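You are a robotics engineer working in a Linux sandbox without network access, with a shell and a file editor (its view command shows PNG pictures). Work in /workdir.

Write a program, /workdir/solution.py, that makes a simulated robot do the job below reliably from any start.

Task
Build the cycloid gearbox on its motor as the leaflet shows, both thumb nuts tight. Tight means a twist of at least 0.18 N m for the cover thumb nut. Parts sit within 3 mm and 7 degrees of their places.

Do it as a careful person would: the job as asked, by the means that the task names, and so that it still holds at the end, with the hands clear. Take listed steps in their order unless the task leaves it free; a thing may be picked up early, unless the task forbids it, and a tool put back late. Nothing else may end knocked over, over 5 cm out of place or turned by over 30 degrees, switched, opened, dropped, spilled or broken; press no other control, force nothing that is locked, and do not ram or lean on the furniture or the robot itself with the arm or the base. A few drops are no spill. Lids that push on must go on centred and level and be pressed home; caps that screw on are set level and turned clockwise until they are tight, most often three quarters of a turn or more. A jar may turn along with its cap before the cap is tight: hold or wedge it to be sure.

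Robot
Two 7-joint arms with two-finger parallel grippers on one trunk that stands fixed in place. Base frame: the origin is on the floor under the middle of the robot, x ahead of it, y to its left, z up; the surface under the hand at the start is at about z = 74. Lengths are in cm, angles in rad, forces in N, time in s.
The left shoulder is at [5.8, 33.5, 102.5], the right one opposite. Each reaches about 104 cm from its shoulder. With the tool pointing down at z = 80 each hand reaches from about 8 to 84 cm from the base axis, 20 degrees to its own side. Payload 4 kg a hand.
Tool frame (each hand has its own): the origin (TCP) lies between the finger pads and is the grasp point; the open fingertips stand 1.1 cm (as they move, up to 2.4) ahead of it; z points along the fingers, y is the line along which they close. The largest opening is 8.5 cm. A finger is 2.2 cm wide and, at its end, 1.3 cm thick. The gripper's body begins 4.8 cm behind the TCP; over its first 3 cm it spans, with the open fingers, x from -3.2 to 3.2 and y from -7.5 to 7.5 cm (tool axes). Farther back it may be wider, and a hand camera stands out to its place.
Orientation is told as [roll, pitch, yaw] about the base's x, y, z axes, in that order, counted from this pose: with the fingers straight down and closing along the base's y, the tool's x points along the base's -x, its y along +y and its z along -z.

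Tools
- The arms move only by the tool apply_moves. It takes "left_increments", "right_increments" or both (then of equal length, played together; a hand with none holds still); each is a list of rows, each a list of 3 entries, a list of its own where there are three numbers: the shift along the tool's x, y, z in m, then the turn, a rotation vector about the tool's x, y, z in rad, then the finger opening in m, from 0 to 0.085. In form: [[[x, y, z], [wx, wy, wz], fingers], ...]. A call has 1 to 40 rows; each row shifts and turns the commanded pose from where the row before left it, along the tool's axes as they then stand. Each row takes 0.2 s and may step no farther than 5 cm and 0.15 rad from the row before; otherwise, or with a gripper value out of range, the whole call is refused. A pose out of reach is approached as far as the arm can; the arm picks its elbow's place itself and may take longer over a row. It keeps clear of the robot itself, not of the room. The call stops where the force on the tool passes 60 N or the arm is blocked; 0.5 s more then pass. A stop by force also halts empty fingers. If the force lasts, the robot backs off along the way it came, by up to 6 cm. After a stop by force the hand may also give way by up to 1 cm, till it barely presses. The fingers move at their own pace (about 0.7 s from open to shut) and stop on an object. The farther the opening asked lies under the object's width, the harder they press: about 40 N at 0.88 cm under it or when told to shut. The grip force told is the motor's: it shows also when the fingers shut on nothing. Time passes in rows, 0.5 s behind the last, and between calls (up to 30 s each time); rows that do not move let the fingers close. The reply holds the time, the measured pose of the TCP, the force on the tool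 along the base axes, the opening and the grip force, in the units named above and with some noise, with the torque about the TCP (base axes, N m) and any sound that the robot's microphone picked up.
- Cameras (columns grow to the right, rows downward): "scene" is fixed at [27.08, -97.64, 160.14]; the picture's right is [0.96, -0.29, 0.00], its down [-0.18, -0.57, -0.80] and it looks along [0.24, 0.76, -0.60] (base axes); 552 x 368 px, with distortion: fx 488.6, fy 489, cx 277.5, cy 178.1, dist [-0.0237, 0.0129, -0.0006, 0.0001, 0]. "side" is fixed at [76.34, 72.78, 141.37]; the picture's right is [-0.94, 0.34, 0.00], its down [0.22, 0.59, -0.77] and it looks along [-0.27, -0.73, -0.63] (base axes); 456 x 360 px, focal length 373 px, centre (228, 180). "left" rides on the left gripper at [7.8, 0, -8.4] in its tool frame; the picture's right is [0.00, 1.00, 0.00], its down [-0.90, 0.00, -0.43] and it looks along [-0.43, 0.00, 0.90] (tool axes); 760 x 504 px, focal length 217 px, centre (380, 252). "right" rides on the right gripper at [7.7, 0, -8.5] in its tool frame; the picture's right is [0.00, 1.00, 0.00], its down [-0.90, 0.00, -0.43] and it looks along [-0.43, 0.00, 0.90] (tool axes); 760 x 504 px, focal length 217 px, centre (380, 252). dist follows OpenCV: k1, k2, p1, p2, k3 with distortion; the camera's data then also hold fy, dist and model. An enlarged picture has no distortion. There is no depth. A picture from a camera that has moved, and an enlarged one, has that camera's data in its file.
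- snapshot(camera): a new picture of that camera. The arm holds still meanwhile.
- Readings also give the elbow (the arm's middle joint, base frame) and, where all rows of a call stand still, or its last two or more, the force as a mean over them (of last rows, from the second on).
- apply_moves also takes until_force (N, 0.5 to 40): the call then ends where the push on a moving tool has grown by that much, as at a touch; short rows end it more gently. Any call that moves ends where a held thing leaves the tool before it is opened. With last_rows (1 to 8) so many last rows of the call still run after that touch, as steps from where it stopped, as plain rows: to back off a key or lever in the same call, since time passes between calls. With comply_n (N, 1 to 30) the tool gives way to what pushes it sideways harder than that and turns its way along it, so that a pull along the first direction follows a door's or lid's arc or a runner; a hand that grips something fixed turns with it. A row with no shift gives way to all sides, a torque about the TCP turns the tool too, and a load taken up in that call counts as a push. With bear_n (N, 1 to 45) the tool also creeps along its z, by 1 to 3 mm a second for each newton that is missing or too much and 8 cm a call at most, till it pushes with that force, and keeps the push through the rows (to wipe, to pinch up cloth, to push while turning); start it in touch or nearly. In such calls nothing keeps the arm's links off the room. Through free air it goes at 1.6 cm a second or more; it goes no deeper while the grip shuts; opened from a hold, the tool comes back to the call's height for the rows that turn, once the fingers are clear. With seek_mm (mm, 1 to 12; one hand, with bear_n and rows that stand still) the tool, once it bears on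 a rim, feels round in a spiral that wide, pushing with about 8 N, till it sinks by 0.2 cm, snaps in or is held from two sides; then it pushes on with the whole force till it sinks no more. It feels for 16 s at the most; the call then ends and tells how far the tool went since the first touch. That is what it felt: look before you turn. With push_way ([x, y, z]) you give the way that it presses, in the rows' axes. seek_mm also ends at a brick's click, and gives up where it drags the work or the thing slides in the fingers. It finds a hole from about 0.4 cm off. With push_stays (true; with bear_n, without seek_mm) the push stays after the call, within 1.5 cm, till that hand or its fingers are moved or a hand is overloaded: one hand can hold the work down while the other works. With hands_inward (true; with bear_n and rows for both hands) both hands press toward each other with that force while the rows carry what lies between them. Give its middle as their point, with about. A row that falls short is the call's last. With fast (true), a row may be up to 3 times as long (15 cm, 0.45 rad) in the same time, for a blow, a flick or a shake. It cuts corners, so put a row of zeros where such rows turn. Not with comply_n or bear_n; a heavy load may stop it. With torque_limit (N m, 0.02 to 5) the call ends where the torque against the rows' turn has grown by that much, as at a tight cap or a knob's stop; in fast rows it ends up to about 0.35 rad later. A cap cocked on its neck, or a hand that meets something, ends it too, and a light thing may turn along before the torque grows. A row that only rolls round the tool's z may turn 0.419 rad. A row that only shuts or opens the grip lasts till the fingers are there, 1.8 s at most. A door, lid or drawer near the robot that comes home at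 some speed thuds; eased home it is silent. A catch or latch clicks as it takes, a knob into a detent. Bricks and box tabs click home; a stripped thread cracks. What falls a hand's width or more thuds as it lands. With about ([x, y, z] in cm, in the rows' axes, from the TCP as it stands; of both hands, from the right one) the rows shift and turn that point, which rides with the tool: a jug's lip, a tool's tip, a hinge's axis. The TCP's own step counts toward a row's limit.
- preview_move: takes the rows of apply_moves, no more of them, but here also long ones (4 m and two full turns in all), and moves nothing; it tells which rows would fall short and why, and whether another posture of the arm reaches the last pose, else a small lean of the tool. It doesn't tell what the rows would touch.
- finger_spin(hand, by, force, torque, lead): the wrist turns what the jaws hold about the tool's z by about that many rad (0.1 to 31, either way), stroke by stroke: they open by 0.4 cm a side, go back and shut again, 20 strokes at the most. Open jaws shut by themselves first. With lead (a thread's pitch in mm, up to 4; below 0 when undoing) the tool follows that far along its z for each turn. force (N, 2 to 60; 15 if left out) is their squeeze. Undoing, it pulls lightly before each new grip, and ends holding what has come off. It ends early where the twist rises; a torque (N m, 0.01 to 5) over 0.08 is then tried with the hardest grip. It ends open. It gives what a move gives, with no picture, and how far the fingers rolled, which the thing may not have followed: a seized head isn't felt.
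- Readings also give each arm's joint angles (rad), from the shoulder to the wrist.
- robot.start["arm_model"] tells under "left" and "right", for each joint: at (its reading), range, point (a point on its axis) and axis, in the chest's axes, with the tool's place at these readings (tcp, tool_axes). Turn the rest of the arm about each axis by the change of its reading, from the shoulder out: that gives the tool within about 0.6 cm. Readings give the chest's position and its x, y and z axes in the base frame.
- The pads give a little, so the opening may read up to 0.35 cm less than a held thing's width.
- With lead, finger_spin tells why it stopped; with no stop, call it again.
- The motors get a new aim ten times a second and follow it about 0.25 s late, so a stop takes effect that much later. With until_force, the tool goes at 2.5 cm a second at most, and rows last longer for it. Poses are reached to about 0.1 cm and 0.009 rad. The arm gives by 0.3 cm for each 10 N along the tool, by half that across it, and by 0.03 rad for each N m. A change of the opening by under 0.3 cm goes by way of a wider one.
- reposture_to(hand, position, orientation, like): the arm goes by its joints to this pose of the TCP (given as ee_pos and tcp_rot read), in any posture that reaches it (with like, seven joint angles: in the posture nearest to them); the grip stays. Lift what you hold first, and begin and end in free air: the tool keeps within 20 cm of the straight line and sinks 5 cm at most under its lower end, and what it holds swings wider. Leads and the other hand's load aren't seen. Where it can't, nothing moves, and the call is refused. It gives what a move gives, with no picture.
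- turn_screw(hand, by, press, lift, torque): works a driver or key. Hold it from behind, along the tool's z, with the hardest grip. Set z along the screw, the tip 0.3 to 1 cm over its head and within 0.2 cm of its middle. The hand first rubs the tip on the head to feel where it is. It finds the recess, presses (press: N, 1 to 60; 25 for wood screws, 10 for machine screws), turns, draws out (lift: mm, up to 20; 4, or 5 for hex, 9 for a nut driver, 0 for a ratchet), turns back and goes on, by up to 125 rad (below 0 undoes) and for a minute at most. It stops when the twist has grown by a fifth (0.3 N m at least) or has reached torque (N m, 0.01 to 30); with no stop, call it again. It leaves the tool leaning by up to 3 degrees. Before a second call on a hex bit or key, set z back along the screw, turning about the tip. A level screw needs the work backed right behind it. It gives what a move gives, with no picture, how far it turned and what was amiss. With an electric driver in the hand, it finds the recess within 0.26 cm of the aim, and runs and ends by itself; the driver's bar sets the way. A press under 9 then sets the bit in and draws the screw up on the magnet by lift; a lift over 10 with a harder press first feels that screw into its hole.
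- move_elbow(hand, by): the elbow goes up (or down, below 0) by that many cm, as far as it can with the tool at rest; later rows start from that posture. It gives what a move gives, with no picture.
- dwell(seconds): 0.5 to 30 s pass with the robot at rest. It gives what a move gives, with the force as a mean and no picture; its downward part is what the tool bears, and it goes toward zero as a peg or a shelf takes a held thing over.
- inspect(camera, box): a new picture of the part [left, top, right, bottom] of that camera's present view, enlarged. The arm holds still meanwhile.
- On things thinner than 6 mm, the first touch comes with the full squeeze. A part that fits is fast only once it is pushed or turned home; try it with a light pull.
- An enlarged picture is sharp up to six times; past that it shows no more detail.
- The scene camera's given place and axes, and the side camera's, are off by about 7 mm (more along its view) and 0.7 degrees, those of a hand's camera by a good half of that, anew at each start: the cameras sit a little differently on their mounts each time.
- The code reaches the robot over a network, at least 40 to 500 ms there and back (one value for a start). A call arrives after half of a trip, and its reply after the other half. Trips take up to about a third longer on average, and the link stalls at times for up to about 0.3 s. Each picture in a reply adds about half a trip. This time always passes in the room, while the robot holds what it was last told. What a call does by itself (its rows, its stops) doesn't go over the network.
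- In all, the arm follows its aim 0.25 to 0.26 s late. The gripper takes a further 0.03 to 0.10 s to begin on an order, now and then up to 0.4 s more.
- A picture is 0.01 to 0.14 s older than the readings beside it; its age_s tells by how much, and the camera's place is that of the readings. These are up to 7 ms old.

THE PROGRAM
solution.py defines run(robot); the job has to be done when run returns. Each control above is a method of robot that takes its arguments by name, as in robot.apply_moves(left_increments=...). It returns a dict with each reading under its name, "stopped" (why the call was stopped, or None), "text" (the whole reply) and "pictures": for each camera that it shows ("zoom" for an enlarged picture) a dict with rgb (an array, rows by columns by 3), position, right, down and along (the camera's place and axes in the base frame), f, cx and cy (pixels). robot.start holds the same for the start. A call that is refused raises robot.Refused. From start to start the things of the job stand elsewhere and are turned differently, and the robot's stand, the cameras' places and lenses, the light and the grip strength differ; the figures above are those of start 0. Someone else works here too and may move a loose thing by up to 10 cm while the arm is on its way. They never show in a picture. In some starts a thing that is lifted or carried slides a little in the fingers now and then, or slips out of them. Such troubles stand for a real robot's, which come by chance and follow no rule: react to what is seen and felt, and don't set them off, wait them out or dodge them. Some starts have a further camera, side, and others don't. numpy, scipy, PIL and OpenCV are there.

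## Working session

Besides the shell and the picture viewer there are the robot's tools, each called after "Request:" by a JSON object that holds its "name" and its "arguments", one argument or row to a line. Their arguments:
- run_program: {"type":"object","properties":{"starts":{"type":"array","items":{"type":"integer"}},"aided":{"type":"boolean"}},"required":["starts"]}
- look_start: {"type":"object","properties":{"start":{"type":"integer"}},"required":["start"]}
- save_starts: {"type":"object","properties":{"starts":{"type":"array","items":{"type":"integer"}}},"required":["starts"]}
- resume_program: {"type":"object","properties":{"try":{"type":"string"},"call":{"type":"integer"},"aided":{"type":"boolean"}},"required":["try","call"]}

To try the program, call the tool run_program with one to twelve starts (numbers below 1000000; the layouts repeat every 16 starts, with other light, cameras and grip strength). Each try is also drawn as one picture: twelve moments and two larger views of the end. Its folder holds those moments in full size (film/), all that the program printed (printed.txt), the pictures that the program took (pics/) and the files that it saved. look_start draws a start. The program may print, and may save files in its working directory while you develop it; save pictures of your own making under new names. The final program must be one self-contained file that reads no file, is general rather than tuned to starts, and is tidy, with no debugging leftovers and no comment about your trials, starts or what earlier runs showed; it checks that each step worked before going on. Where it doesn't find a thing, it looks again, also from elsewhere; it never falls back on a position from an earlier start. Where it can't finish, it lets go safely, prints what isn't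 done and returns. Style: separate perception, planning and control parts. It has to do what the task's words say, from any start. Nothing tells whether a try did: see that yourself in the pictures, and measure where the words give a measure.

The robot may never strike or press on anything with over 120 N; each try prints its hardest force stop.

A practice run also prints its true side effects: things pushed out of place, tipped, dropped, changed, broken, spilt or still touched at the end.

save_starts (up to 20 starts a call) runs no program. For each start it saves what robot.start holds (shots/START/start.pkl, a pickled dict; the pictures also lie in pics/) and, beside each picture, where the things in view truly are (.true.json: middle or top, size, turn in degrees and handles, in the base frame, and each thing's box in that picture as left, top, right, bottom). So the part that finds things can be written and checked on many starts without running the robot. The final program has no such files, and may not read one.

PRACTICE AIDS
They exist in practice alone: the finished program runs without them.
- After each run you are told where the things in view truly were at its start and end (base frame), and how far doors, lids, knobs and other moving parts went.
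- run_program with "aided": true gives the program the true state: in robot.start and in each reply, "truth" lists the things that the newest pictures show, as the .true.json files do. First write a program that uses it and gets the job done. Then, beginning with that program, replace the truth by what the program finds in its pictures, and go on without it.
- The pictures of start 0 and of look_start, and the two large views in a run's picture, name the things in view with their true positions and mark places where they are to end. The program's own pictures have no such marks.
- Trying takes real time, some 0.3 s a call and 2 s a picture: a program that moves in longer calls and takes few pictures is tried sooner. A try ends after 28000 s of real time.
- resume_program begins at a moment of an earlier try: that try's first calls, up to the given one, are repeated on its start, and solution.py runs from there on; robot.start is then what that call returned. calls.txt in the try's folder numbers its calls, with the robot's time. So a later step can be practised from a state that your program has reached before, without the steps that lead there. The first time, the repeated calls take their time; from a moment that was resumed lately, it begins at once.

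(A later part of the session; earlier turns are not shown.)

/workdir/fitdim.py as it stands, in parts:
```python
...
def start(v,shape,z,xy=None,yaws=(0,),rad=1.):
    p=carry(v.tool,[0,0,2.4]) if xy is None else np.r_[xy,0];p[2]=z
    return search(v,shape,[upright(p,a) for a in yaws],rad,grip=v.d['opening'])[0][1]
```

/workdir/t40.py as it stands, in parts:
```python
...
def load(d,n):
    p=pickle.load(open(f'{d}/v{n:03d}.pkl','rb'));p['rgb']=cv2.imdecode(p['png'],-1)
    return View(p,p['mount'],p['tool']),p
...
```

```bash
cd /workdir; cat src/e_reach.py; cat probe_edge.py; sed -n 1,140p src/f_plan.py
```

```text
# ======================================================================================
# Planning: what an arm reaches, and where the hand has room
# ======================================================================================

SIDES = {"right": -1, "left": 1}
WRIST_TO_TCP = 31.0
ARM_SPAN = 71.3


def tool_pose(position, yaw=0.0, tilt=(0, 0, 0)):
    """Fingers down, turned by `yaw` about the vertical, then tilted by the turn vector `tilt`."""
    return pose(position, turn(tilt) @ turn(yaw * UP) @ FINGERS_DOWN)


def tool_angles(tool):
    axis = np.cross(-UP, tool[:3, 2])
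    tilt = unit(axis) * np.arccos(np.clip(-tool[2, 2], -1, 1))
    return yaw_of(turn(-tilt) @ tool[:3, :3] @ FINGERS_DOWN), tilt


def tilt_toward(direction, angle):
    """The tilt that makes the fingers point toward the level `direction`."""
    return angle * unit(np.cross(direction, UP))


class Reach:
    """The poses that one arm can take with its elbow up."""

    def __init__(self, side, start):
        self.sign = SIDES[side]
        chest = pose(start["chest position"], np.array(start["chest axes"]).T)
        self.shoulder = carry(chest, start["arm_model"][side]["point"][1])

    def wrist(self, tool):
        return tool[:3, 3] - WRIST_TO_TCP * tool[:3, 2] - self.shoulder

    def bearing(self, point):
        return np.arctan2(*(point - self.shoulder)[1::-1])

    def middle_yaw(self, tool):
        """The hand's yaw with the last joint in the middle of its range."""
        return np.arctan2(*self.wrist(tool)[1::-1]) + self.sign * 3.0

    def roll(self, tool):
        """About how far the last joint is from the middle of its range."""
        return wrap(tool_angles(tool)[0] - self.middle_yaw(tool))

    def allows(self, tool, roll_limit=2.65):
        wrist = self.wrist(tool)
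        span = norm(wrist)
        if not 30 < span < ARM_SPAN or abs(self.roll(tool)) > roll_limit:
            return False
        sag = np.arccos(np.clip((span ** 2 + 31.4 ** 2 - 42.1 ** 2) / (2 * span * 31.4), -1, 1))
        forearm = turn(sag * unit(np.cross(UP, wrist))) @ unit(wrist)
        return forearm @ tool[:3, 2] > np.cos(1.85)

    def drawn_in(self, tool):
        """`tool`, drawn toward the shoulder as far as it must be to lie within reach."""
        wrist = self.wrist(tool)
        excess = norm(wrist[:2]) - np.sqrt(max((ARM_SPAN - 0.1) ** 2 - wrist[2] ** 2, 1.0))
        return shifted(tool, -max(0.0, excess) * unit(wrist * [1, 1, 0]))

    def vantages(self, point, spot, rolls=(0.0,), lean=(0, 0, 0)):
        """Poses within reach that have `point` at `spot` of the tool's frame; the least tilted first."""
        bearing = self.bearing(point)
        for tilt, roll in itertools.product(np.arange(0, 0.8, 0.05), rolls):
            tool = tool_pose((0, 0, 0), bearing + 3.0 * self.sign + roll, lean + tilt_toward(heading(bearing), tilt))
            tool = shifted(tool, point - carry(tool, spot))
            if self.allows(tool):
                yield tool

    def between(self, start, end, yaw, pace, turn_pace=0.14):
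        """Poses from `start`, where the hand's yaw is `yaw`, to `end`; and its yaw there.

        The hand rolls the way round that the last joint has room for."""
        tilt, (new_yaw, new_tilt) = tool_angles(start)[1], tool_angles(end)
        if abs(wrap(new_yaw - yaw)) < 0.2:
            new_yaw = yaw + wrap(new_yaw - yaw)
        else:
            new_yaw = self.middle_yaw(end) + self.roll(end)
        shift = end[:3, 3] - start[:3, 3]
        swing = np.hypot(new_yaw - yaw, norm(new_tilt - tilt)) * (1 + 0.3 * max(norm(tilt), norm(new_tilt)))
        count = max(1, int(np.ceil(max(norm(shift) / pace, swing / turn_pace))))
        return [tool_pose(start[:3, 3] + part * shift, yaw + part * (new_yaw - yaw), tilt + part * (new_tilt - tilt))
                for part in np.arange(1, count + 1) / count], new_yaw


def _stand(job,step):
    """runs fit, but ends with the part in hand instead of putting it in"""
    Job.put_in=lambda self,hand,step: None
    return job.fit(step)[0]
def _drops(robot):
    job=Job(robot);job.begin();b=job.bench
    rng=np.random.default_rng(int(abs(b.housing[0,3]*1000+b.housing[1,3]*7777))%100000)
    S={s.kind:s for s in STEPS};gone=set()
    order=[BEARING,BEARING,COVER,BEARING,ORANGE_DISC,BEARING,COVER,BEARING]
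    for n,kind in enumerate(order):
        if kind in gone: continue
        try:
            hand=_stand(job,S[kind]);thing=hand.held
            for _ in range(3000):
                p=np.array([rng.uniform(66,86),b.housing[1,3]+rng.uniform(-25,30),b.table+(rng.uniform(4,6.5) if kind is BEARING else rng.uniform(9,15))])
                tilt=rng.uniform(1.38,1.5) if kind is BEARING else rng.uniform(.3,.9)
                be=hand.reach.bearing(p);tool=tool_pose(p,be+3*hand.reach.sign+rng.uniform(-1,1),tilt_toward(heading(be+rng.uniform(-.8,.8)),tilt))
                if hand.reach.allows(tool) and hand.reach.allows(raised(tool,4)) and Room(b,thing).clearance([tool],hand.points(8.5))[0]>.6 and b.lookup(b.margin,p[None])[0]>9: break
            else: log('no pose');job.put_aside(hand);continue
            job.go(hand,tool)
            log('== DROP',n,kind.name,p,round(tilt,2))
            thing.frame=hand.part;hand.let_go(open_for(thing)+1);hand.call('dwell',seconds=3)
            job.recover(Lost(thing,'was dropped'))
            hand=_stand(job,S[kind]);log('== RECOVERED',n,kind.name)
            job.put_aside(hand)
        except (Trouble,Unfinished) as t:
            log('== FAILED',n,kind.name,t);gone.add(kind)
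            try: job.withdraw()
            except Exception as e: log(e)
def run(robot):
    try: _drops(Counted(robot))
    except Exception:
        import traceback;log(traceback.format_exc());raise
def gripper_boxes(opening):
    """The gripper's half toward the tool's +y, from the fingertip back: x0, x1, y0, y1, front, depth, detail."""
    half, tip = opening / 2, finger_tip(opening)
    return [(-1.1, 1.1, half, half + 0.7, tip, 0.6, 0.25), (-1.1, 1.1, half, half + 1.3, tip - 0.6, 3.1, 0.3),
            (-2.0, 2.0, half, half + 3.2, tip - 3.7, 2.0, 0.7), (-1.5, 1.5, 3.0, 7.6, -3.3, 5.7, 0.7),
            (-3.2, 3.2, 0.0, 4.0, -4.8, 5.0, 0.7), (-5.7, -3.0, 0.0, 2.5, -8.3, 3.7, 0.7),
            (4.0, 9.9, 0.0, 2.0, -8.0, 3.5, 0.7), (-4.7, 7.6, 0.0, 4.7, -14.0, 8.0, 2.0)]


def finger_gap(points, opening):
    """How far each row of points of the tool's frame stays from the fingers."""
    x, y, z = np.abs(points[..., 0]), np.abs(points[..., 1]), points[..., 2]
    return np.min([np.maximum(np.maximum(x - x1, y0 - y), z - front).min(-1)
                   for _, x1, y0, _, front, _, _ in gripper_boxes(opening)[:3:2]], 0)


@functools.lru_cache(64)
def gripper_points(opening):
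    """Points on the faces of the gripper that can meet something below it, in the tool's frame."""
    points = []
    for x0, x1, y0, y1, front, depth, spacing in gripper_boxes(opening):
        xs, ys = (np.linspace(a, b, int(np.ceil((b - a) / spacing)) + 1) for a, b in ((x0, x1), (y0, y1)))
        points += [(x, y, front) for x in xs for y in ys if spacing > 0.5 or x in (x0, x1) or y in (y0, y1)]
        points += [(x, y, front - depth * part) for x in (x0, x1) for y in (y0, y1) for part in (0.25, 0.5, 0.75, 1)]
    return np.vstack([points, np.array(points) * [1, -1, 1]])


class Room:
    """The things that a hand must keep clear of, as upright blocks with rounded corners."""

    def __init__(self, bench, without=None):
        self.bench, blocks = bench, []
        if bench.housing is not None:
            blocks.append((*bench.housing[:2, 3], yaw_of(bench.housing), 8.6, 6.1, 0, bench.table + BOARD_TOP))
        if bench.rack is not None:
            blocks.append((*bench.rack[:2, 3], yaw_of(bench.rack), 8.6, 4.6, 0, bench.table + RACK_TOP))
        for thing in bench.things(without):
            for x, radius, low, high in thing.kind.body:
                ends = carry(thing.frame, [[x, 0, low], [x, 0, high]])
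                run = (ends[1] - ends[0])[:2] / 2
                top = ends[:, 2].max() + radius * np.sin(lean_of(thing.frame))
                blocks.append((*ends[:, :2].mean(0), np.arctan2(run[1], run[0]), norm(run), 0, radius, top))
        self.blocks = np.reshape(blocks, (-1, 7))

    def gaps(self, points):
        """How far each point is from the nearest block."""
        low, high = points.reshape(-1, 3).min(0), points.reshape(-1, 3).max(0)
        gaps = np.full(points.shape[:-1], 8.0)
        for x, y, yaw, length, width, radius, top in self.blocks:
            if norm(np.maximum(np.maximum(low[:2] - [x, y], [x, y] - high[:2]), 0)) < length + width + radius + 8:
                local = np.abs((points[..., :2] - [x, y]) @ turn(yaw * UP)[:2, :2]) - [length, width]
                beside = norm(np.maximum(local, 0)) + np.minimum(local.max(-1), 0) - radius
                above = points[..., 2] - top
                gaps = np.minimum(gaps, np.where((beside > 0) & (above > 0), np.hypot(beside, above),
                                                 np.maximum(beside, above)))
        return gaps

    def clearance(self, tools, points):
        """The least gap that `points` of the tool's frame keep, for each of `tools`."""
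        world = np.array([carry(tool, points) for tool in tools])
        clutter, height = self.bench.lookup(self.bench.clutter, world), world[..., 2] - self.bench.table
        over = np.where((clutter > 0.5) | (height < 0.12), (height - clutter) / CLUTTER_SLOPE, 8.0)
        return np.minimum(self.gaps(world), over).min(1)

    def could_hold(self, kind, cores):
        """For each row of points: whether the core of a part could lie there, on the bench and in no other thing."""
        free = cores[..., 2] > self.bench.table + 0.15
        free &= self.bench.lookup(self.bench.margin, cores) > 1.2
        if KIT.count(kind) > 1:
            free &= self.gaps(cores) > 0
        return free.all(1)

    def rests_near(self, kind, frame):
        """The poses near `frame` in which a part rests flat on the bench, the board, the rack or the plate."""
        middle, axis = carry(frame, kind.height / 2 * UP), frame[:3, 2]
        leans = {0.0, *kind.rests[1:], np.pi * (kind.most_lean > 3)}
        holes = [RACK_FLOOR, PLATE_HEIGHT - ROLLER_DEPTH] if kind is ROLLER and lean_of(frame) < 0.01 else []
        floors = self.bench.table + np.array([0, BOARD_TOP, RACK_TOP, PLATE_HEIGHT, *holes])
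        for lean, floor in itertools.product(leans, floors):
            flat = pose(rotation=turn((lean - lean_of(frame)) * unit(np.cross(UP, axis)))) @ frame
            height = floor + carry(kind.resting(lean), kind.height / 2 * UP)[2]
            borne = floor == floors[0] or self.gaps(np.array([[*middle[:2], floor]]))[0] < 0.3
            flat = shifted(flat, (*middle[:2], height) - carry(flat, kind.height / 2 * UP))
            refuted = any(distance(flat, other) < 0.6 for other in self.bench.refuted)
            if borne and not refuted and abs(lean - lean_of(frame)) < 0.3 and abs(height - middle[2]) < 0.6:
                yield flat

    def bumped_at(self, tool):
        """Whether a hand has met something unforeseen in about this pose."""
        return any(distance(tool, bump) < 2.0 and norm(turn_vector(tool[:3, :3] @ bump[:3, :3].T)) < 0.6
                   for bump in self.bench.bumps)


def route(hand, room, goal, points):
    """Way points to `goal`: up, across and down, no higher than it takes to clear everything."""
    def lifted(tool, level):
        rise = level - carry(tool, points)[:, 2].min()
        return hand.reach.drawn_in(raised(tool, rise)) if rise > 0.01 else tool

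    def keeps(start, end, gap):
        yaw = hand.reach.middle_yaw(start) + hand.reach.roll(start)
        return room.clearance([start] + hand.reach.between(start, end, yaw, 1.5)[0], points).min() > gap

    leaving, arriving = np.minimum(room.clearance([hand.aim, goal], points), 0.5) - 0.15
    for level in room.bench.table + np.r_[2.5, 4.5, 7.0, np.arange(9.1, 15.2), 17.0, 22.0]:
        up, over = lifted(hand.aim, level), lifted(goal, level)
        if keeps(up, over, 1.2) and keeps(hand.aim, up, leaving) and keeps(over, goal, arriving):
            return [up, up] * (up is not hand.aim) + [over, over] * (over is not goal) + [goal]
    return None


@functools.lru_cache(None)
def top_holds(kind, tilt):
    """Poses of the tool in the part's frame, with the fingers swung by `tilt` about the line of their closing.

    A disc is taken between a lobe and the valley opposite; everything else is round where it is held."""
    holds = []
    for yaw in np.pi / 2 + (np.arange(14) * TAU / 14 if kind in DISCS else np.arange(36) * TAU / 36):
        tool = tool_pose((0, 0, 0), yaw, tilt_toward(heading(yaw), tilt))
        toward_low_corner = -0.5 * np.clip(tilt / 0.3, -1, 1)
        point = (kind.tip + (1.1 - abs(toward_low_corner)) * abs(np.sin(tilt))) * UP
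        if kind in DISCS:
            lobe = np.cos(7 * (yaw + np.pi / 2)) * (1 if kind is ORANGE_DISC else -1)
            point = point + 0.15 * lobe * heading(yaw + np.pi / 2)
        holds.append(shifted(tool, point - carry(tool, (-toward_low_corner, 0, finger_tip(kind.width)))))
    return holds


def side_rotation(grip, swing, roll):
    """The fingers swung by `swing` from a part's axis toward its +x, and then rolled about that axis."""
    return turn(roll * UP) @ turn((0, swing, 0)) @ FINGERS_DOWN @ turn(grip.lengthwise * np.pi / 2 * UP)


@functools.lru_cache(1024)
def side_holds(kind, grip, swing, roll, leans):
    """For some places along a toppled part, how deep it can lie between the pads and the tool's pose for that.

    While the part rests at any of `leans`, the fingers must come down clear of it and stay off the bench."""
    rotation, ups = side_rotation(grip, swing, roll), [kind.resting(lean)[2, :3] for lean in leans]
    x, back = (grid.ravel() for grid in np.meshgrid(np.arange(-9, 10) * 0.1, np.arange(3, 17) * 0.05))
```

```bash
cd /workdir; sed -n 140,400p src/f_plan.py; cat src/a_geometry.py
```

```text
    x, back = (grid.ravel() for grid in np.meshgrid(np.arange(-9, 10) * 0.1, np.arange(3, 17) * 0.05))
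    depth = np.minimum(np.minimum(1.1 - np.abs(x), back), 0.5) - 0.01 * np.abs(x) + 0.01 * back
    tips = np.array([(edge, side * (opening / 2 + 0.7), finger_tip(opening)) for edge in (-1.1, 1.1)
                     for side in (-1, 1) for opening in (grip.width, open_for(grip))])
    sweep = np.vstack([kind.skin[0] - rise * up for up in ups for rise in np.arange(0, 4.5, 0.4)])
    middle, stretch = (grip.low + grip.high) / 2, max(0.0, (grip.high - grip.low) / 2 - 0.15)
    bands, holds = (x < -0.75, np.abs(x) < 0.75, x > 0.75) if grip.lengthwise else [x < 1], []
    for height, band in itertools.product(np.unique(middle + np.linspace(-stretch, stretch, 7)), bands):
        places = height * UP - np.stack([x, 0 * x, finger_tip(grip.width) - back], 1) @ rotation.T
        corners = places[:, None] + tips @ rotation.T
        floor = np.min([carry(kind.resting(lean), corners)[..., 2] for lean in leans], (0, 2))
        usable = np.flatnonzero(band & (floor > 0.19))
        usable = usable[finger_gap((kind.skin[0] - places[usable, None]) @ rotation, grip.width + 0.3) > 0.1]
        for k in sorted(usable, key=lambda k: -depth[k]):
            if finger_gap((sweep - places[k]) @ rotation, open_for(grip)) > 0.35:
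                holds.append((depth[k] - 0.03 * abs(height - middle), pose(places[k], rotation)))
                break
    return holds


def open_for(part):
    return part.width + 1.2


def release_for(part):
    return part.width + 0.5


def merits(hand, room, tools, opening, least, rise):
    """How good each of `tools` is to come down to from `rise` above; minus infinity where it can't be done."""
    result = np.full(len(tools), -np.inf)
    usable = [k for k, tool in enumerate(tools)
              if hand.reach.allows(tool) and hand.reach.allows(raised(tool, rise)) and not room.bumped_at(tool)]
    if usable:
        gaps = room.clearance([tools[k] for k in usable], gripper_points(opening))
        rolls = np.abs([hand.reach.roll(tools[k]) for k in usable])
        result[usable] = np.where(gaps > least, np.sqrt(np.clip(gaps, 0, 1.5)) - 0.02 * rolls ** 2, -np.inf)
    return result


TILTS = np.arange(7) * 0.1
Step = collections.namedtuple("Step", "kind seat lead_in drop", defaults=[0.0])
Plan = collections.namedtuple("Plan", "merit hand thing grasp spot frame grip", defaults=[None, None, None])
STEPS = [Step(YELLOW_CAM, upright((ECCENTRICITY, 0, 0)), 3.0),
         Step(ORANGE_DISC, upright((ECCENTRICITY, 0, 0.15), np.pi), 1.05),
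         Step(GREEN_CAM, upright((-ECCENTRICITY, 0, 1.2)), 1.8),
         Step(BLUE_DISC, upright((-ECCENTRICITY, 0, 1.35), np.pi), 1.05),
         *[Step(ROLLER, upright(seat), 3.35) for seat in ring(ROLLER_RING, 8) - ROLLER_DEPTH * UP],
         Step(FLANGE, upright((0, 0, 0.4), np.pi), 1.95),
         Step(BEARING, upright((0, 0, 3.5)), 2.7, 0.45),
         Step(COVER, upright((0, 0, POST_TOP)), 1.6),
         *[Step(NUT, upright((x, 0, POST_TOP + 0.7)), 0.9) for x in (POST_OFFSET, -POST_OFFSET)]]


def seats(step, housing):
    """All poses that the step's part may end in."""
    period = step.kind.period or TAU / 48
    return [housing @ step.seat @ upright((0, 0, 0), yaw) for yaw in np.arange(0, TAU - 1e-6, period)]


def twist_of(thing):
    """How far a part of the gearbox is turned from the nearest way in which it should sit."""
    seat = next(step.seat for step in STEPS if step.kind is thing.kind)
    return abs(wrap(yaw_of(thing.frame) - yaw_of(seat), thing.kind.period)) if thing.kind.period else 0.0


def best_seat(hand, room, step, hold):
    """The merit and the pose of the seat that suits `hold`, the tool's pose in the part's frame."""
    options = seats(step, room.bench.housing)
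    values = merits(hand, room, [seat @ hold for seat in options], release_for(step.kind), 0.0, step.lead_in + 3)
    return values.max(), options[values.argmax()]


def grasps(thing, tilt):
    return [thing.frame @ hold for sign in ((1, -1) if tilt else (1,)) for hold in top_holds(thing.kind, sign * tilt)]


def seating_tilt(hand, room, step):
    """The least tilt of the fingers with which the hand can put the step's part in."""
    seated = Thing(step.kind, room.bench.housing @ step.seat)
    for tilt in TILTS[:1 if step.kind is NUT else 4]:
        if np.isfinite(merits(hand, room, grasps(seated, tilt), release_for(step.kind), 0.0, step.lead_in + 3).max()):
            return tilt
    return np.inf


def direct_plans(hand, room, thing, step, tilt):
    """Ways to take `thing` and to put it in with the same grip."""
    tools, plans, seatings = grasps(thing, tilt), [], {}
    for number, merit in enumerate(merits(hand, room, tools, open_for(thing.kind), 0.15, 4.0)):
        if np.isfinite(merit):
            alike = number if thing.kind.period else number // len(top_holds(thing.kind, 0.0))
            if alike not in seatings:
                seatings[alike] = best_seat(hand, room, step, inverse(thing.frame) @ tools[number])[0]
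            plans.append(Plan(merit + seatings[alike] - 1.5 * tilt, hand, thing, tools[number]))
    return [plan for plan in plans if np.isfinite(plan.merit)]


def free_spots(room, kind, fitters, origin):
    """Places on the bare wood where one of `fitters` can take a part from straight above; best first."""
    bench = room.bench
    spots = np.dstack([Bench.GRID, np.full(bench.margin.shape, bench.table)])[::3, ::3].reshape(-1, 3)
    space = np.minimum(bench.margin[::3, ::3].ravel() - 1.0, 12)
    span = np.min([norm((spots - hand.reach.shoulder)[:, :2]) for hand in fitters], 0)
    keep = (space > kind.radius + 2) & (span < ARM_SPAN - 4)
    for bump in bench.bumps:
        keep &= norm((spots - bump[:3, 3])[:, :2]) > kind.radius + 2
    if not keep.any():
        return []
    spots, space = spots[keep], space[keep]
    footprint = np.vstack([ring(kind.radius, 12), ring(kind.radius / 2, 8), np.zeros(3)])
    gaps = np.min([room.gaps(spots + offset) for offset in footprint], 0)
    merit = np.minimum(np.minimum(gaps, space - kind.radius), 4.0) - 0.05 * norm(spots - origin)
    return [spots[k] for k in np.argsort(-merit) if gaps[k] > 1.5]


def best_spot(hand, room, kind, hold, opening, spots, lean=0.0):
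    """The first of `spots` where the hand can set down a part that it has by `hold`, as a pose.

    A part that is laid on its side must also lie so that the hand can stand it up from there."""
    rest = kind.resting(lean)
    tools = [rest @ hold] + [tool_pose((1.0, 0, 2.5), 0.0, (0, 0.9, 0))] * (lean > 1)
    for spot in spots[:300:3]:
        if norm((spot - hand.reach.shoulder)[:2]) < ARM_SPAN + WRIST_TO_TCP * norm(tools[0][:2, 2]):
            frames = [upright(spot, yaw) for yaw in np.arange(24) * TAU / 24]
            values = sum(merits(hand, room, [frame @ tool for frame in frames], opening, 0.8, 4.0) for tool in tools)
            if np.isfinite(values.max()):
                return frames[values.argmax()] @ rest
    return None


def relay_plans(hand, room, thing, spots):
    """Ways to bring `thing` to one of `spots`, with the fingers tilted no more than it takes."""
    plans = []
    for tilt in TILTS:
        tools = grasps(thing, tilt)
        values = merits(hand, room, tools, open_for(thing.kind), 0.1, 4.0)
        if np.isfinite(values.max()):
            tool = tools[values.argmax()]
            spot = best_spot(hand, room, thing.kind, inverse(thing.frame) @ tool, open_for(thing.kind), spots)
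            if spot is not None:
                plans.append(Plan(values.max() - 1.5 * tilt, hand, thing, tool, spot))
        if len(plans) > 1:
            break
    return plans


def side_frames(thing):
    """The frames that a toppled part may be given, each with its y level and its axis leaning toward +x."""
    kind, axis = thing.kind, thing.frame[:3, 2]
    ends = [(thing.frame[:3, 3], axis)] + [(carry(thing.frame, kind.height * UP), -axis)] * (kind in (ROLLER, BEARING))
    for foot, axis in ends:
        lean = np.arccos(np.clip(axis[2], -1, 1))
        for yaw in np.arange(12) * TAU / 12 if lean > 3.0 else [np.arctan2(axis[1], axis[0])]:
            yield lean, pose(foot, turn(yaw * UP) @ turn((0, lean, 0)))


def side_ways(hand, thing, rest):
    """The ways in which a hand may turn to a toppled part and set it down at the lean `rest`, with their effort."""
    kind = thing.kind
    for (lean, frame), grip in itertools.product(side_frames(thing), kind.grips):
        ups = np.array([kind.resting(angle)[2, :3] for angle in (lean, rest)])
        swings = [-np.pi / 2] if grip.lengthwise else np.arange(-10, 11) * 0.1 - lean
        for swing, roll in itertools.product(swings, np.arange(-5, 6) * 0.15 if lean < 3.0 else [0.0]):
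            hold = pose((0, 0, 0), side_rotation(grip, swing, roll))
            hold = shifted(hold, (grip.low + grip.high) / 2 * UP - carry(hold, (0, 0, finger_tip(grip.width) - 0.5)))
            tilts = np.arccos(np.clip(-ups @ hold[:3, 2], -1, 1))
            if tilts.max() < 1.05 and hand.reach.allows(frame @ hold, np.pi):
                effort = tilts @ tilts + abs(roll) * (not grip.lengthwise) + 0.7 * (grip != kind.grips[0])
                yield effort, frame, grip, (round(swing, 3), roll, (round(lean, 3), rest))


def righting_plans(hand, room, thing, spots, rest):
    """Ways to take a toppled part from the side and to set it down at the lean `rest`."""
    kind, options = thing.kind, []
    for effort, frame, grip, way in sorted(side_ways(hand, thing, rest), key=lambda way: way[0])[:200]:
        holds = [(depth, hold @ upright((0, 0, 0), flip))
                 for depth, hold in side_holds(kind, grip, *way) for flip in (0, np.pi)]
        values = merits(hand, room, [frame @ hold for _, hold in holds], open_for(grip), 0.1, 4.0)
        values += [2 * depth - effort for depth, _ in holds]
        if np.isfinite(values).any():
            options.append((values.max(), frame, grip, holds[values.argmax()][1]))
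        if len(options) == 12:
            break
    for merit, frame, grip, hold in sorted(options, key=lambda option: -option[0]):
        spot = best_spot(hand, room, kind, hold, open_for(grip), spots, rest)
        if spot is not None:
            return [Plan(merit, hand, thing, frame @ hold, spot, frame, grip)]
    return []


def make_plan(hands, bench, thing, step, near=None):
    """The best way to get `thing` in, or else nearer; without a step, to move it to a free spot.

    A way that the hand `near` is ready for is preferred."""
    def worth(plan):
        if plan.hand is not near:
            return plan.merit - 0.5 * (near is not None)
        return plan.merit - 0.5 * min(norm(turn_vector(plan.grasp[:3, :3] @ near.aim[:3, :3].T)), 0.5)

    room = Room(bench, thing)
    needs = {hand: seating_tilt(hand, room, step) if step else 0.0 for hand in hands}
    most = TILTS[3] if thing.kind is ROLLER else min(*needs.values(), TILTS[3])
    fitters = [hand for hand in hands if needs[hand] <= most]
    plans = []
    for tilt in TILTS[TILTS <= most] if step and bench.floor_of(thing) else ():
        plans = plans or [plan for hand in fitters if needs[hand] <= tilt
                          for plan in direct_plans(hand, room, thing, step, tilt)]
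    if fitters and not plans:
        spots = free_spots(room, thing.kind, fitters, thing.frame[:3, 3])
        if lean_of(thing.frame) < 0.9:
            plans = [plan for hand in hands for plan in relay_plans(hand, room, thing, spots)]
        for rest in thing.kind.rests if lean_of(thing.frame) > 0.4 else ():
            plans = plans or [plan for hand in hands for plan in righting_plans(hand, room, thing, spots, rest)]
    return max(plans, key=worth, default=None)


class HoleFinder:
    """Works out where a hole lies from the places and heights at which a part has stopped on its rim.

    Places are offsets from the seat; `vague` is the level direction in which the first aim is least sure."""

    GRID = np.dstack(np.meshgrid(*2 * [np.arange(-0.45, 0.451, 0.01)]))

    def __init__(self, middle, vague):
        self.places = self.GRID + middle[:2]
        along, across = np.moveaxis(self.GRID @ turn(np.arctan2(vague[1], vague[0]) * UP)[:2, :2], -1, 0)
        self.prior = (1 + (along / 0.1) ** 2 + (across / 0.07) ** 2) ** -2.0
        self.stops = []

    def note(self, stop, force):
        """A lead-in pushes the part toward the hole."""
        self.stops.append(stop)
        push = np.clip(norm(force[:2]) - 1.3, 0, 1.2)
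        self.prior *= np.exp(0.7 * push * np.tanh((self.places - stop[:2]) @ unit(force[:2]) / 0.04))

    def next_aim(self):
        belief = self.prior.copy()
        lowest = min((stop[2] for stop in self.stops), default=0)
        stepped = any(stop[2] > lowest + 0.09 for stop in self.stops)
        for stop in self.stops:
            away = norm(self.places - stop[:2])
            on_top = stop[2] > lowest + 0.09
            belief *= 1 - 0.8 * np.exp(-(away / (0.1 if on_top else 0.045)) ** 4)
            if stepped and not on_top:
                belief *= 0.15 + np.exp(-(away / 0.17) ** 4)
        belief = cv2.GaussianBlur(belief, (0, 0), 3.0)
        return np.append(self.places[np.unravel_index(belief.argmax(), belief.shape)], 0.0)


def ordered_steps(hands, bench):
    """The leaflet's steps, with the rollers that are hardest to reach from the rack's side first."""
    shoulder = min((hand.reach.shoulder for hand in hands), key=lambda point: norm(point - bench.rack[:3, 3]))
    rollers = iter(sorted((step for step in STEPS if step.kind is ROLLER),
                          key=lambda step: -norm((bench.housing @ step.seat)[:3, 3] - shoulder)))
    return [next(rollers) if step.kind is ROLLER else step for step in STEPS]


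"""Builds the cycloid gearbox on its motor, in the order of the leaflet.

Lengths are in cm, angles in rad, forces in N. A pose is a 4 x 4 matrix in the base frame.
The file's parts are geometry, the kit's shapes, perception, planning, control and the job itself.
"""
import collections
import functools
import itertools

import cv2
import numpy as np
from scipy.ndimage import map_coordinates
from scipy.optimize import least_squares
from scipy.spatial.transform import Rotation

# ======================================================================================
# Geometry
# ======================================================================================

TAU = 2 * np.pi
UP = np.array([0.0, 0.0, 1.0])
FINGERS_DOWN = np.diag([-1.0, 1.0, -1.0])


def pose(position=(0, 0, 0), rotation=np.eye(3)):
    matrix = np.eye(4)
    matrix[:3, :3] = rotation
    matrix[:3, 3] = position
    return matrix


def turn(vector):
    return Rotation.from_rotvec(vector).as_matrix()


def turn_vector(rotation):
    return Rotation.from_matrix(rotation).as_rotvec()


def upright(position, yaw=0.0):
    return pose(position, turn(yaw * UP))


def shifted(frame, shift):
    return pose(frame[:3, 3] + shift, frame[:3, :3])


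def raised(frame, height):
    return shifted(frame, height * UP)


def carry(frame, points):
    return np.asarray(points, float) @ frame[:3, :3].T + frame[:3, 3]


def inverse(frame):
    return np.linalg.inv(frame)


def yaw_of(frame):
    return np.arctan2(frame[1, 0] - frame[0, 1], frame[0, 0] + frame[1, 1])


def lean_of(frame):
    return np.arccos(np.clip(frame[2, 2], -1, 1))


def wrap(angle, period=TAU):
    return (angle + period / 2) % period - period / 2


def norm(vectors):
    return np.linalg.norm(vectors, axis=-1)


def unit(vectors):
    vectors = np.asarray(vectors, float)
    return vectors / np.maximum(norm(vectors), 1e-12)[..., None]


def distance(one, other):
    """How far two poses lie apart, seen from above."""
    return norm(one[:2, 3] - other[:2, 3])


def heading(angle):
    angle = np.asarray(angle, float)
    return np.stack([np.cos(angle), np.sin(angle), np.zeros_like(angle)], -1)


def ring(radius, count, phase=0.0):
    return radius * heading(phase + np.arange(count) * TAU / count)
```

```bash
cd /workdir; ls runs/041_start37; grep -n "TROUBLE\|== " runs/041_start37/log.txt | cut -c1-170 | head -40; cat dbg.py | head -70
```

```text
calls.txt
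film
film.png
loc026.pkl
loc029.pkl
loc032.pkl
log.txt
pics
printed.txt
replies.txt
solution.py
v001.pkl
v002.pkl
v003.pkl
v004.pkl
v005.pkl
v006.pkl
v007.pkl
v008.pkl
v009.pkl
v010.pkl
v011.pkl
v012.pkl
v013.pkl
v014.pkl
v015.pkl
v016.pkl
v017.pkl
v018.pkl
v019.pkl
v020.pkl
v021.pkl
v022.pkl
v023.pkl
v024.pkl
v025.pkl
v026.pkl
v027.pkl
v028.pkl
v029.pkl
v030.pkl
v031.pkl
v032.pkl
v033.pkl
v034.pkl
v035.pkl
v036.pkl
v037.pkl
v038.pkl
v039.pkl
v040.pkl
v041.pkl
v042.pkl
v043.pkl
v044.pkl
v045.pkl
wide025.pkl
wide039.pkl
wide043.pkl
51:[71] == DROP 0 bearing [66.683 12.516 78.985] 1.44
52:[73] TROUBLE the bearing was dropped [66.75 12.46 79.01] 5.77
89:[117] == RECOVERED 0 bearing
101:[131] == FAILED 1 bearing the right hand was stopped: stopped in row 29 (right hand): the force on the tool passed its limit at 60 N (the readings are from after the 
126:[158] == DROP 2 cover [ 70.923 -12.27   86.646] 0.7
132:[160] TROUBLE the cover was dropped [ 70.97 -12.29  86.79] 6.51
140:[170] TROUBLE the right hand fell 0.7 cm and 0.08 rad short [ 67.22 -19.3   89.04] 8.53
143:[172] TROUBLE the right hand fell 2.5 cm and 0.01 rad short [ 67.17 -19.26  90.5 ] 8.53
146:[174] TROUBLE the right hand fell 2.1 cm and 0.02 rad short [ 66.88 -18.89  92.44] 8.53
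149:[176] TROUBLE the right hand fell 2.3 cm and 0.01 rad short [ 66.71 -18.99  94.14] 8.53
152:[178] TROUBLE the right hand fell 1.2 cm and 0.01 rad short [ 66.42 -19.18  97.01] 8.53
155:[180] TROUBLE the right hand fell 2.0 cm and 0.01 rad short [ 66.21 -19.28  98.99] 8.53
158:[182] TROUBLE the right hand fell 1.5 cm and 0.01 rad short [ 65.93 -19.46 101.5 ] 8.53
161:[184] TROUBLE the right hand fell 2.1 cm and 0.01 rad short [ 65.63 -19.63 103.41] 8.53
164:[186] TROUBLE the right hand fell 2.4 cm and 0.01 rad short [ 65.44 -19.74 105.05] 8.53
167:[188] TROUBLE the right hand fell 2.9 cm and 0.01 rad short [ 65.2  -19.84 106.18] 8.53
170:[190] TROUBLE the right hand fell 2.8 cm and 0.01 rad short [ 64.97 -20.03 107.36] 8.53
173:[192] TROUBLE the right hand fell 3.1 cm and 0.01 rad short [ 64.81 -20.16 108.24] 8.53
176:[194] TROUBLE the right hand fell 3.0 cm and 0.01 rad short [ 64.64 -20.26 109.2 ] 8.53
179:[196] == FAILED 2 cover the cover could not be fitted: the right hand fell 3.0 cm and 0.01 rad short
191:[206] == DROP 4 orange disc [ 76.672 -18.861  84.864] 0.43
192:[208] TROUBLE the orange disc was dropped [ 76.92 -18.78  84.93] 7.82
201:[219] TROUBLE the right hand fell 1.4 cm and 0.18 rad short [ 70.6  -24.32  89.27] 8.49
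204:[221] TROUBLE the right hand fell 2.6 cm and 0.01 rad short [ 70.42 -24.17  90.68] 8.49
207:[223] TROUBLE the right hand fell 2.7 cm and 0.01 rad short [ 70.26 -24.05  91.99] 8.49
210:[225] TROUBLE the right hand fell 2.6 cm and 0.02 rad short [ 70.06 -23.82  93.44] 8.49
213:[227] TROUBLE the right hand fell 2.8 cm and 0.01 rad short [ 69.91 -23.71  94.68] 8.49
216:[229] TROUBLE the right hand fell 2.9 cm and 0.01 rad short [ 69.75 -23.56  95.78] 8.49
219:[231] TROUBLE the right hand fell 3.1 cm and 0.02 rad short [ 69.6  -23.4   96.73] 8.49
222:[233] TROUBLE the right hand fell 2.1 cm and 0.01 rad short [ 69.39 -23.53  98.62] 8.49
225:[235] TROUBLE the right hand fell 2.2 cm and 0.01 rad short [ 69.07 -23.74 100.49] 8.49
228:[237] TROUBLE the right hand fell 2.0 cm and 0.01 rad short [ 68.65 -23.87 102.5 ] 8.49
231:[239] TROUBLE the right hand fell 1.4 cm and 0.01 rad short [ 67.98 -24.09 105.06] 8.49
234:[241] TROUBLE the right hand fell 0.8 cm and 0.02 rad short [ 66.71 -24.32 108.24] 8.49
237:[243] TROUBLE the right hand fell 1.2 cm and 0.01 rad short [ 65.42 -24.67 111.1 ] 8.49
240:[245] == FAILED 4 orange disc the orange disc could not be fitted: the right hand fell 0.9 cm and 0.01 rad short
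import pickle, time as _time
_N=[0]
_pic=Hand.picture
def _picture(self,middle,zoom):
    v=_pic(self,middle,zoom);_N[0]+=1
    import sys
    who=[];f=sys._getframe(1)
    while f and len(who)<4:
        if f.f_code.co_name not in('look','_picture'): who.append(f.f_code.co_name)
        f=f.f_back
    v.n=_N[0]
    ok,buf=cv2.imencode('.png',v.rgb)
    c=v.stated
    pickle.dump(dict(png=buf,f=v.focal,cx=v.centre[0]+.5,cy=v.centre[1]+.5,position=c[:3,3],right=c[:3,0],down=c[:3,1],along=c[:3,2],mount=self.mount,tool=v.tool,opening=self.opening,side=self.side,who=who,housing=self.housing,clock=self.reply['clock']),open('v%03d.pkl'%_N[0],'wb'))
    return v
Hand.picture=_picture
np.set_printoptions(suppress=True,precision=3,linewidth=160)
_C=[0]
_LOG=open('log.txt','w')
def log(*a):
    print(f'[{_C[0]}]',*a,file=_LOG,flush=True)
class Counted:
    def __init__(s,r): s._r=r;s.start=r.start;s.Refused=r.Refused
    def __getattr__(s,n):
        f=getattr(s._r,n)
        def g(**k):
            _C[0]+=1;r=f(**k)
            if n=='inspect': _T[:]=[r.get('truth',[])]
            if 'truth' in r and _C[0]>55:
                t=[x for x in truth_of(r,('cam','disc'))]
                if t and t!=_L[0]: _L[0]=t;log('      truth',n,t)
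            if n not in('inspect',):
                open('replies.txt','a').write(f"[{_C[0]}] {n} {({a:(b if 'incr' not in a else len(b)) for a,b in k.items()})}\n{r['text']}\n")
            return r
        return g
_T=[[]];_L=[None]
def _things():
    t=_T[0];return t.get('things',[]) if isinstance(t,dict) else t
def dbg_held(hand,found):
    k=hand.held.kind;mid=carry(found,[0,0,k.height/2])
    c=[x for x in _things() if norm(np.array(x['centre'])-mid)<1.5 and k.name.split()[0] in x['name']]
    if c: log('      theld',np.round(hand.tool[:3,:3].T@(np.array(c[0]['centre'])-mid),2),'tilt',c[0]['tilt'],round(np.degrees(lean_of(found)),1))
def dbg_all():
    log('      all',[(x['name'][:6],x['centre'],x['yaw'],x['tilt']) for x in _things() if x['tilt']>3 or x['centre'][2]<76.5])
_T0=_time.time()
def dbg_bench(b): return dict(table=b.table,housing=b.housing,rack=b.rack,margin=b.margin.astype(np.float16),clutter=b.clutter.astype(np.float16),loose=[(t.kind.name,t.frame) for t in b.loose],fitted=[(t.kind.name,t.frame) for t in b.fitted])
def dbg_wide(job,tops,kind):
    log('wide',_N[0],kind.name,[p.round(1) for t in tops for p in job.bench.strays(t,kind)],'true',[(x['centre'],x['tilt'],x['yaw']) for x in _things() if kind.name.split()[0] in x['name'] and not(kind is ROLLER and x['tilt']<3 and x['centre'][2] in(76.9,81.5))])
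    pickle.dump(dict(n=_N[0],kind=kind.name,truth=_things(),**dbg_bench(job.bench)),open(f'wide{_N[0]:03d}.pkl','wb'))
def dbg_locate(job,views,kind,middle,radius,score,frame,wood):
    b=job.bench;key=kind.name.split()[-1] if kind not in CAMS+DISCS else kind.name.split()[0]
    mid=None if frame is None else carry(frame,[0,0,kind.height/2])
    c=sorted([x for x in _things() if key in x['name'] and (key!='cover' or 'nut' not in x['name'])],key=lambda x:norm(np.array(x['centre'])-(middle if mid is None else mid)))[:1]
    log('locate',[v.n for v in views],kind.name,'at',middle.round(1),f'{score:.2f}',None if mid is None else (mid.round(2),round(np.degrees(lean_of(frame)))),'true',[(x['centre'],x['tilt']) for x in c])
    pickle.dump(dict(n=[v.n for v in views],kind=kind.name,middle=middle,radius=radius,score=score,frame=frame,truth=_things(),wood=wood,**dbg_bench(b)),open(f'loc{views[0].n:03d}.pkl','wb'))
def truth_of(r,names=('cam','disc')):
    t=r.get('truth',[]);t=t.get('things',[]) if isinstance(t,dict) else t
    return [(x['name'][:6],x['centre'],x['yaw'],x['tilt']) for x in t if any(n in x['name'] for n in names) and x['centre'][2]>79.5]
```

```bash
cd /workdir; python3 - <<'E'
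import pickle
s=pickle.load(open('shots/0/start.pkl','rb'))
import numpy as np
np.set_printoptions(precision=3,suppress=True)
for side in ('left','right'):
    m=s['arm_model'][side]
    for k,v in m.items(): print(side,k,np.array(v).tolist())
E
head -c 1500 runs/041_start37/replies.txt; wc runs/041_start37/calls.txt; tail -30 runs/041_start37/calls.txt | cut -c1-200
```

```text
left at [-0.34208, 0.43319, -0.81978, 1.49261, 0.31957, 1.35438, 2.64138]
left range [[-3.05433, 3.05433], [-2.19911, 2.19911], [-3.05433, 3.05433], [0.03491, 2.53073], [-3.05433, 3.05433], [-2.04204, 2.04204], [-3.05433, 3.05433]]
left point [[6.0, 33.0, -12.84], [5.82, 33.51, 0.0], [13.93, 37.07, 19.09], [21.99, 39.48, 38.38], [39.61, 29.17, 34.11], [48.68, 24.19, 31.83], [48.67, 24.17, 15.09]]
left axis [[0.0, 0.0, -1.0], [-0.3354, 0.9421, 0.0], [0.3955, 0.1408, 0.9076], [0.3961, 0.8654, -0.3069], [0.8571, -0.4684, -0.2147], [0.4796, 0.8775, 0.0], [0.0, 0.0, -1.0]]
left slides [False, False, False, False, False, False, False]
left tcp [48.67, 24.17, 0.88]
left tool_axes [[-1.0, 0.0, 0.0], [0.0, 1.0, 0.0], [0.0, 0.0, -1.0]]
right at [-0.49358, 0.31573, -1.13167, 1.52943, 0.28606, 1.4769, 2.49565]
right range [[-3.05433, 3.05433], [-2.19911, 2.19911], [-3.05433, 3.05433], [0.03491, 2.53073], [-3.05433, 3.05433], [-2.04204, 2.04204], [-3.05433, 3.05433]]
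right point [[6.0, -33.0, -12.84], [5.75, -33.47, 0.0], [11.2, -37.13, 20.0], [16.6, -39.73, 40.17], [32.82, -26.74, 38.42], [41.23, -20.38, 37.44], [41.24, -20.35, 20.7]]
right axis [[0.0, 0.0, 1.0], [0.4737, 0.8807, 0.0], [-0.2735, 0.1471, -0.9505], [-0.5564, 0.7819, 0.2811], [-0.7953, -0.5991, 0.0926], [-0.6017, 0.7987, 0.0002], [-0.0009, -0.0009, 1.0]]
right slides [False, False, False, False, False, False, False]
right tcp [41.25, -20.34, 6.49]
right tool_axes [[-1.0, 0.0003, -0.0009], [0.0003, 1.0, 0.0009], [0.0009, 0.0009, -1.0]]
[1] reposture_to {'hand': 'right', 'position': [36.0, -42.0, 108.0], 'orientation': [0.0, 0.0, 3.141592653589793], 'like': [-0.5, 0.05, -0.3, 1.7, 0.0, 1.4, 0.3]}
clock: 7.6
left_ee_pos: [43.38, 15.26, 110.56]
left_tcp_rot: [0.0, 0.0, 0.0]
left_contact_force: [0.0, -0.2, 0.2]
left_wrist_torque: [-0.02, 0.01, 0.0]
left_opening: 8.54
left_grip_force: 0.0
left_joint angles: [0.066, 0.281, -0.518, 1.375, 0.138, 1.52, 2.567]
left_elbow: [17.66, 32.86, 142.95]
right_ee_pos: [35.98, -41.99, 108.02]
right_tcp_rot: [0.0, 0.0, -3.14]
right_contact_force: [0.4, 0.7, 0.1]
right_wrist_torque: [-0.02, 0.03, 0.03]
right_opening: 8.52
right_grip_force: 0.1
right_joint angles: [-0.613, 0.019, -0.323, 1.731, 0.005, 1.393, 0.291]
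right_elbow: [6.32, -33.83, 144.31]
chest position: [0.02, -0.01, 102.48]
chest axes: [[1.0, 0.0, 0.0], [0.0, 1.0, 0.0], [0.0, 0.0, 1.0]]
[2] reposture_to {'hand': 'left', 'position': [36.0, 42.0, 108.0], 'orientation': [0.0, 0.0, 3.141592653589793], 'like': [-0.5, 0.05, -0.3, 1.7, 0.0, 1.4, 0.3]}
clock: 15.2
left_ee_pos: [36.02, 41.98, 108.0]
left_tcp_rot: [0.0, -0.002, 3.136]
left_contact_force: [0.5, -0.1, 0.5]
left_wrist_torque: [0.02, 0.0, -0.03]
left_opening: 8.54
left_grip_force: 0.1
left_joint angles: [-0.375, 0.014, -0.082, 1.737, 0.002, 1.395, 0.298]
left_elbow: [6.3, 33.66, 144.68]
right_ee_pos: [35.99, -41.98, 108.01]
right_tcp_rot: [0.0, -0.002, -3.14]
right_contact_force: [-0.1, -0.1, 0.3]
right_wrist_torque: [0.01, 0.01, -0.01]
right_opening: 8.52
right_ 246  984 5566 runs/041_start37/calls.txt
217 541.6 s inspect
218 544.1 s apply_moves
219 545.1 s apply_moves
220 546.2 s apply_moves
221 547.3 s apply_moves
222 548.4 s apply_moves
223 549.5 s apply_moves
224 550.7 s apply_moves
225 551.9 s apply_moves
226 553.0 s apply_moves
227 554.1 s apply_moves
228 555.2 s apply_moves
229 556.3 s apply_moves
230 557.4 s apply_moves
231 558.5 s apply_moves
232 560.1 s apply_moves
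233 561.2 s apply_moves
234 562.4 s apply_moves
235 563.6 s apply_moves
236 564.8 s apply_moves
237 565.9 s apply_moves
238 567.2 s apply_moves
239 568.5 s apply_moves
240 570.0 s apply_moves
241 571.2 s apply_moves
242 572.5 s apply_moves
243 573.8 s apply_moves
244 575.4 s apply_moves
245 576.7 s apply_moves
246 580.2 s apply_moves
```

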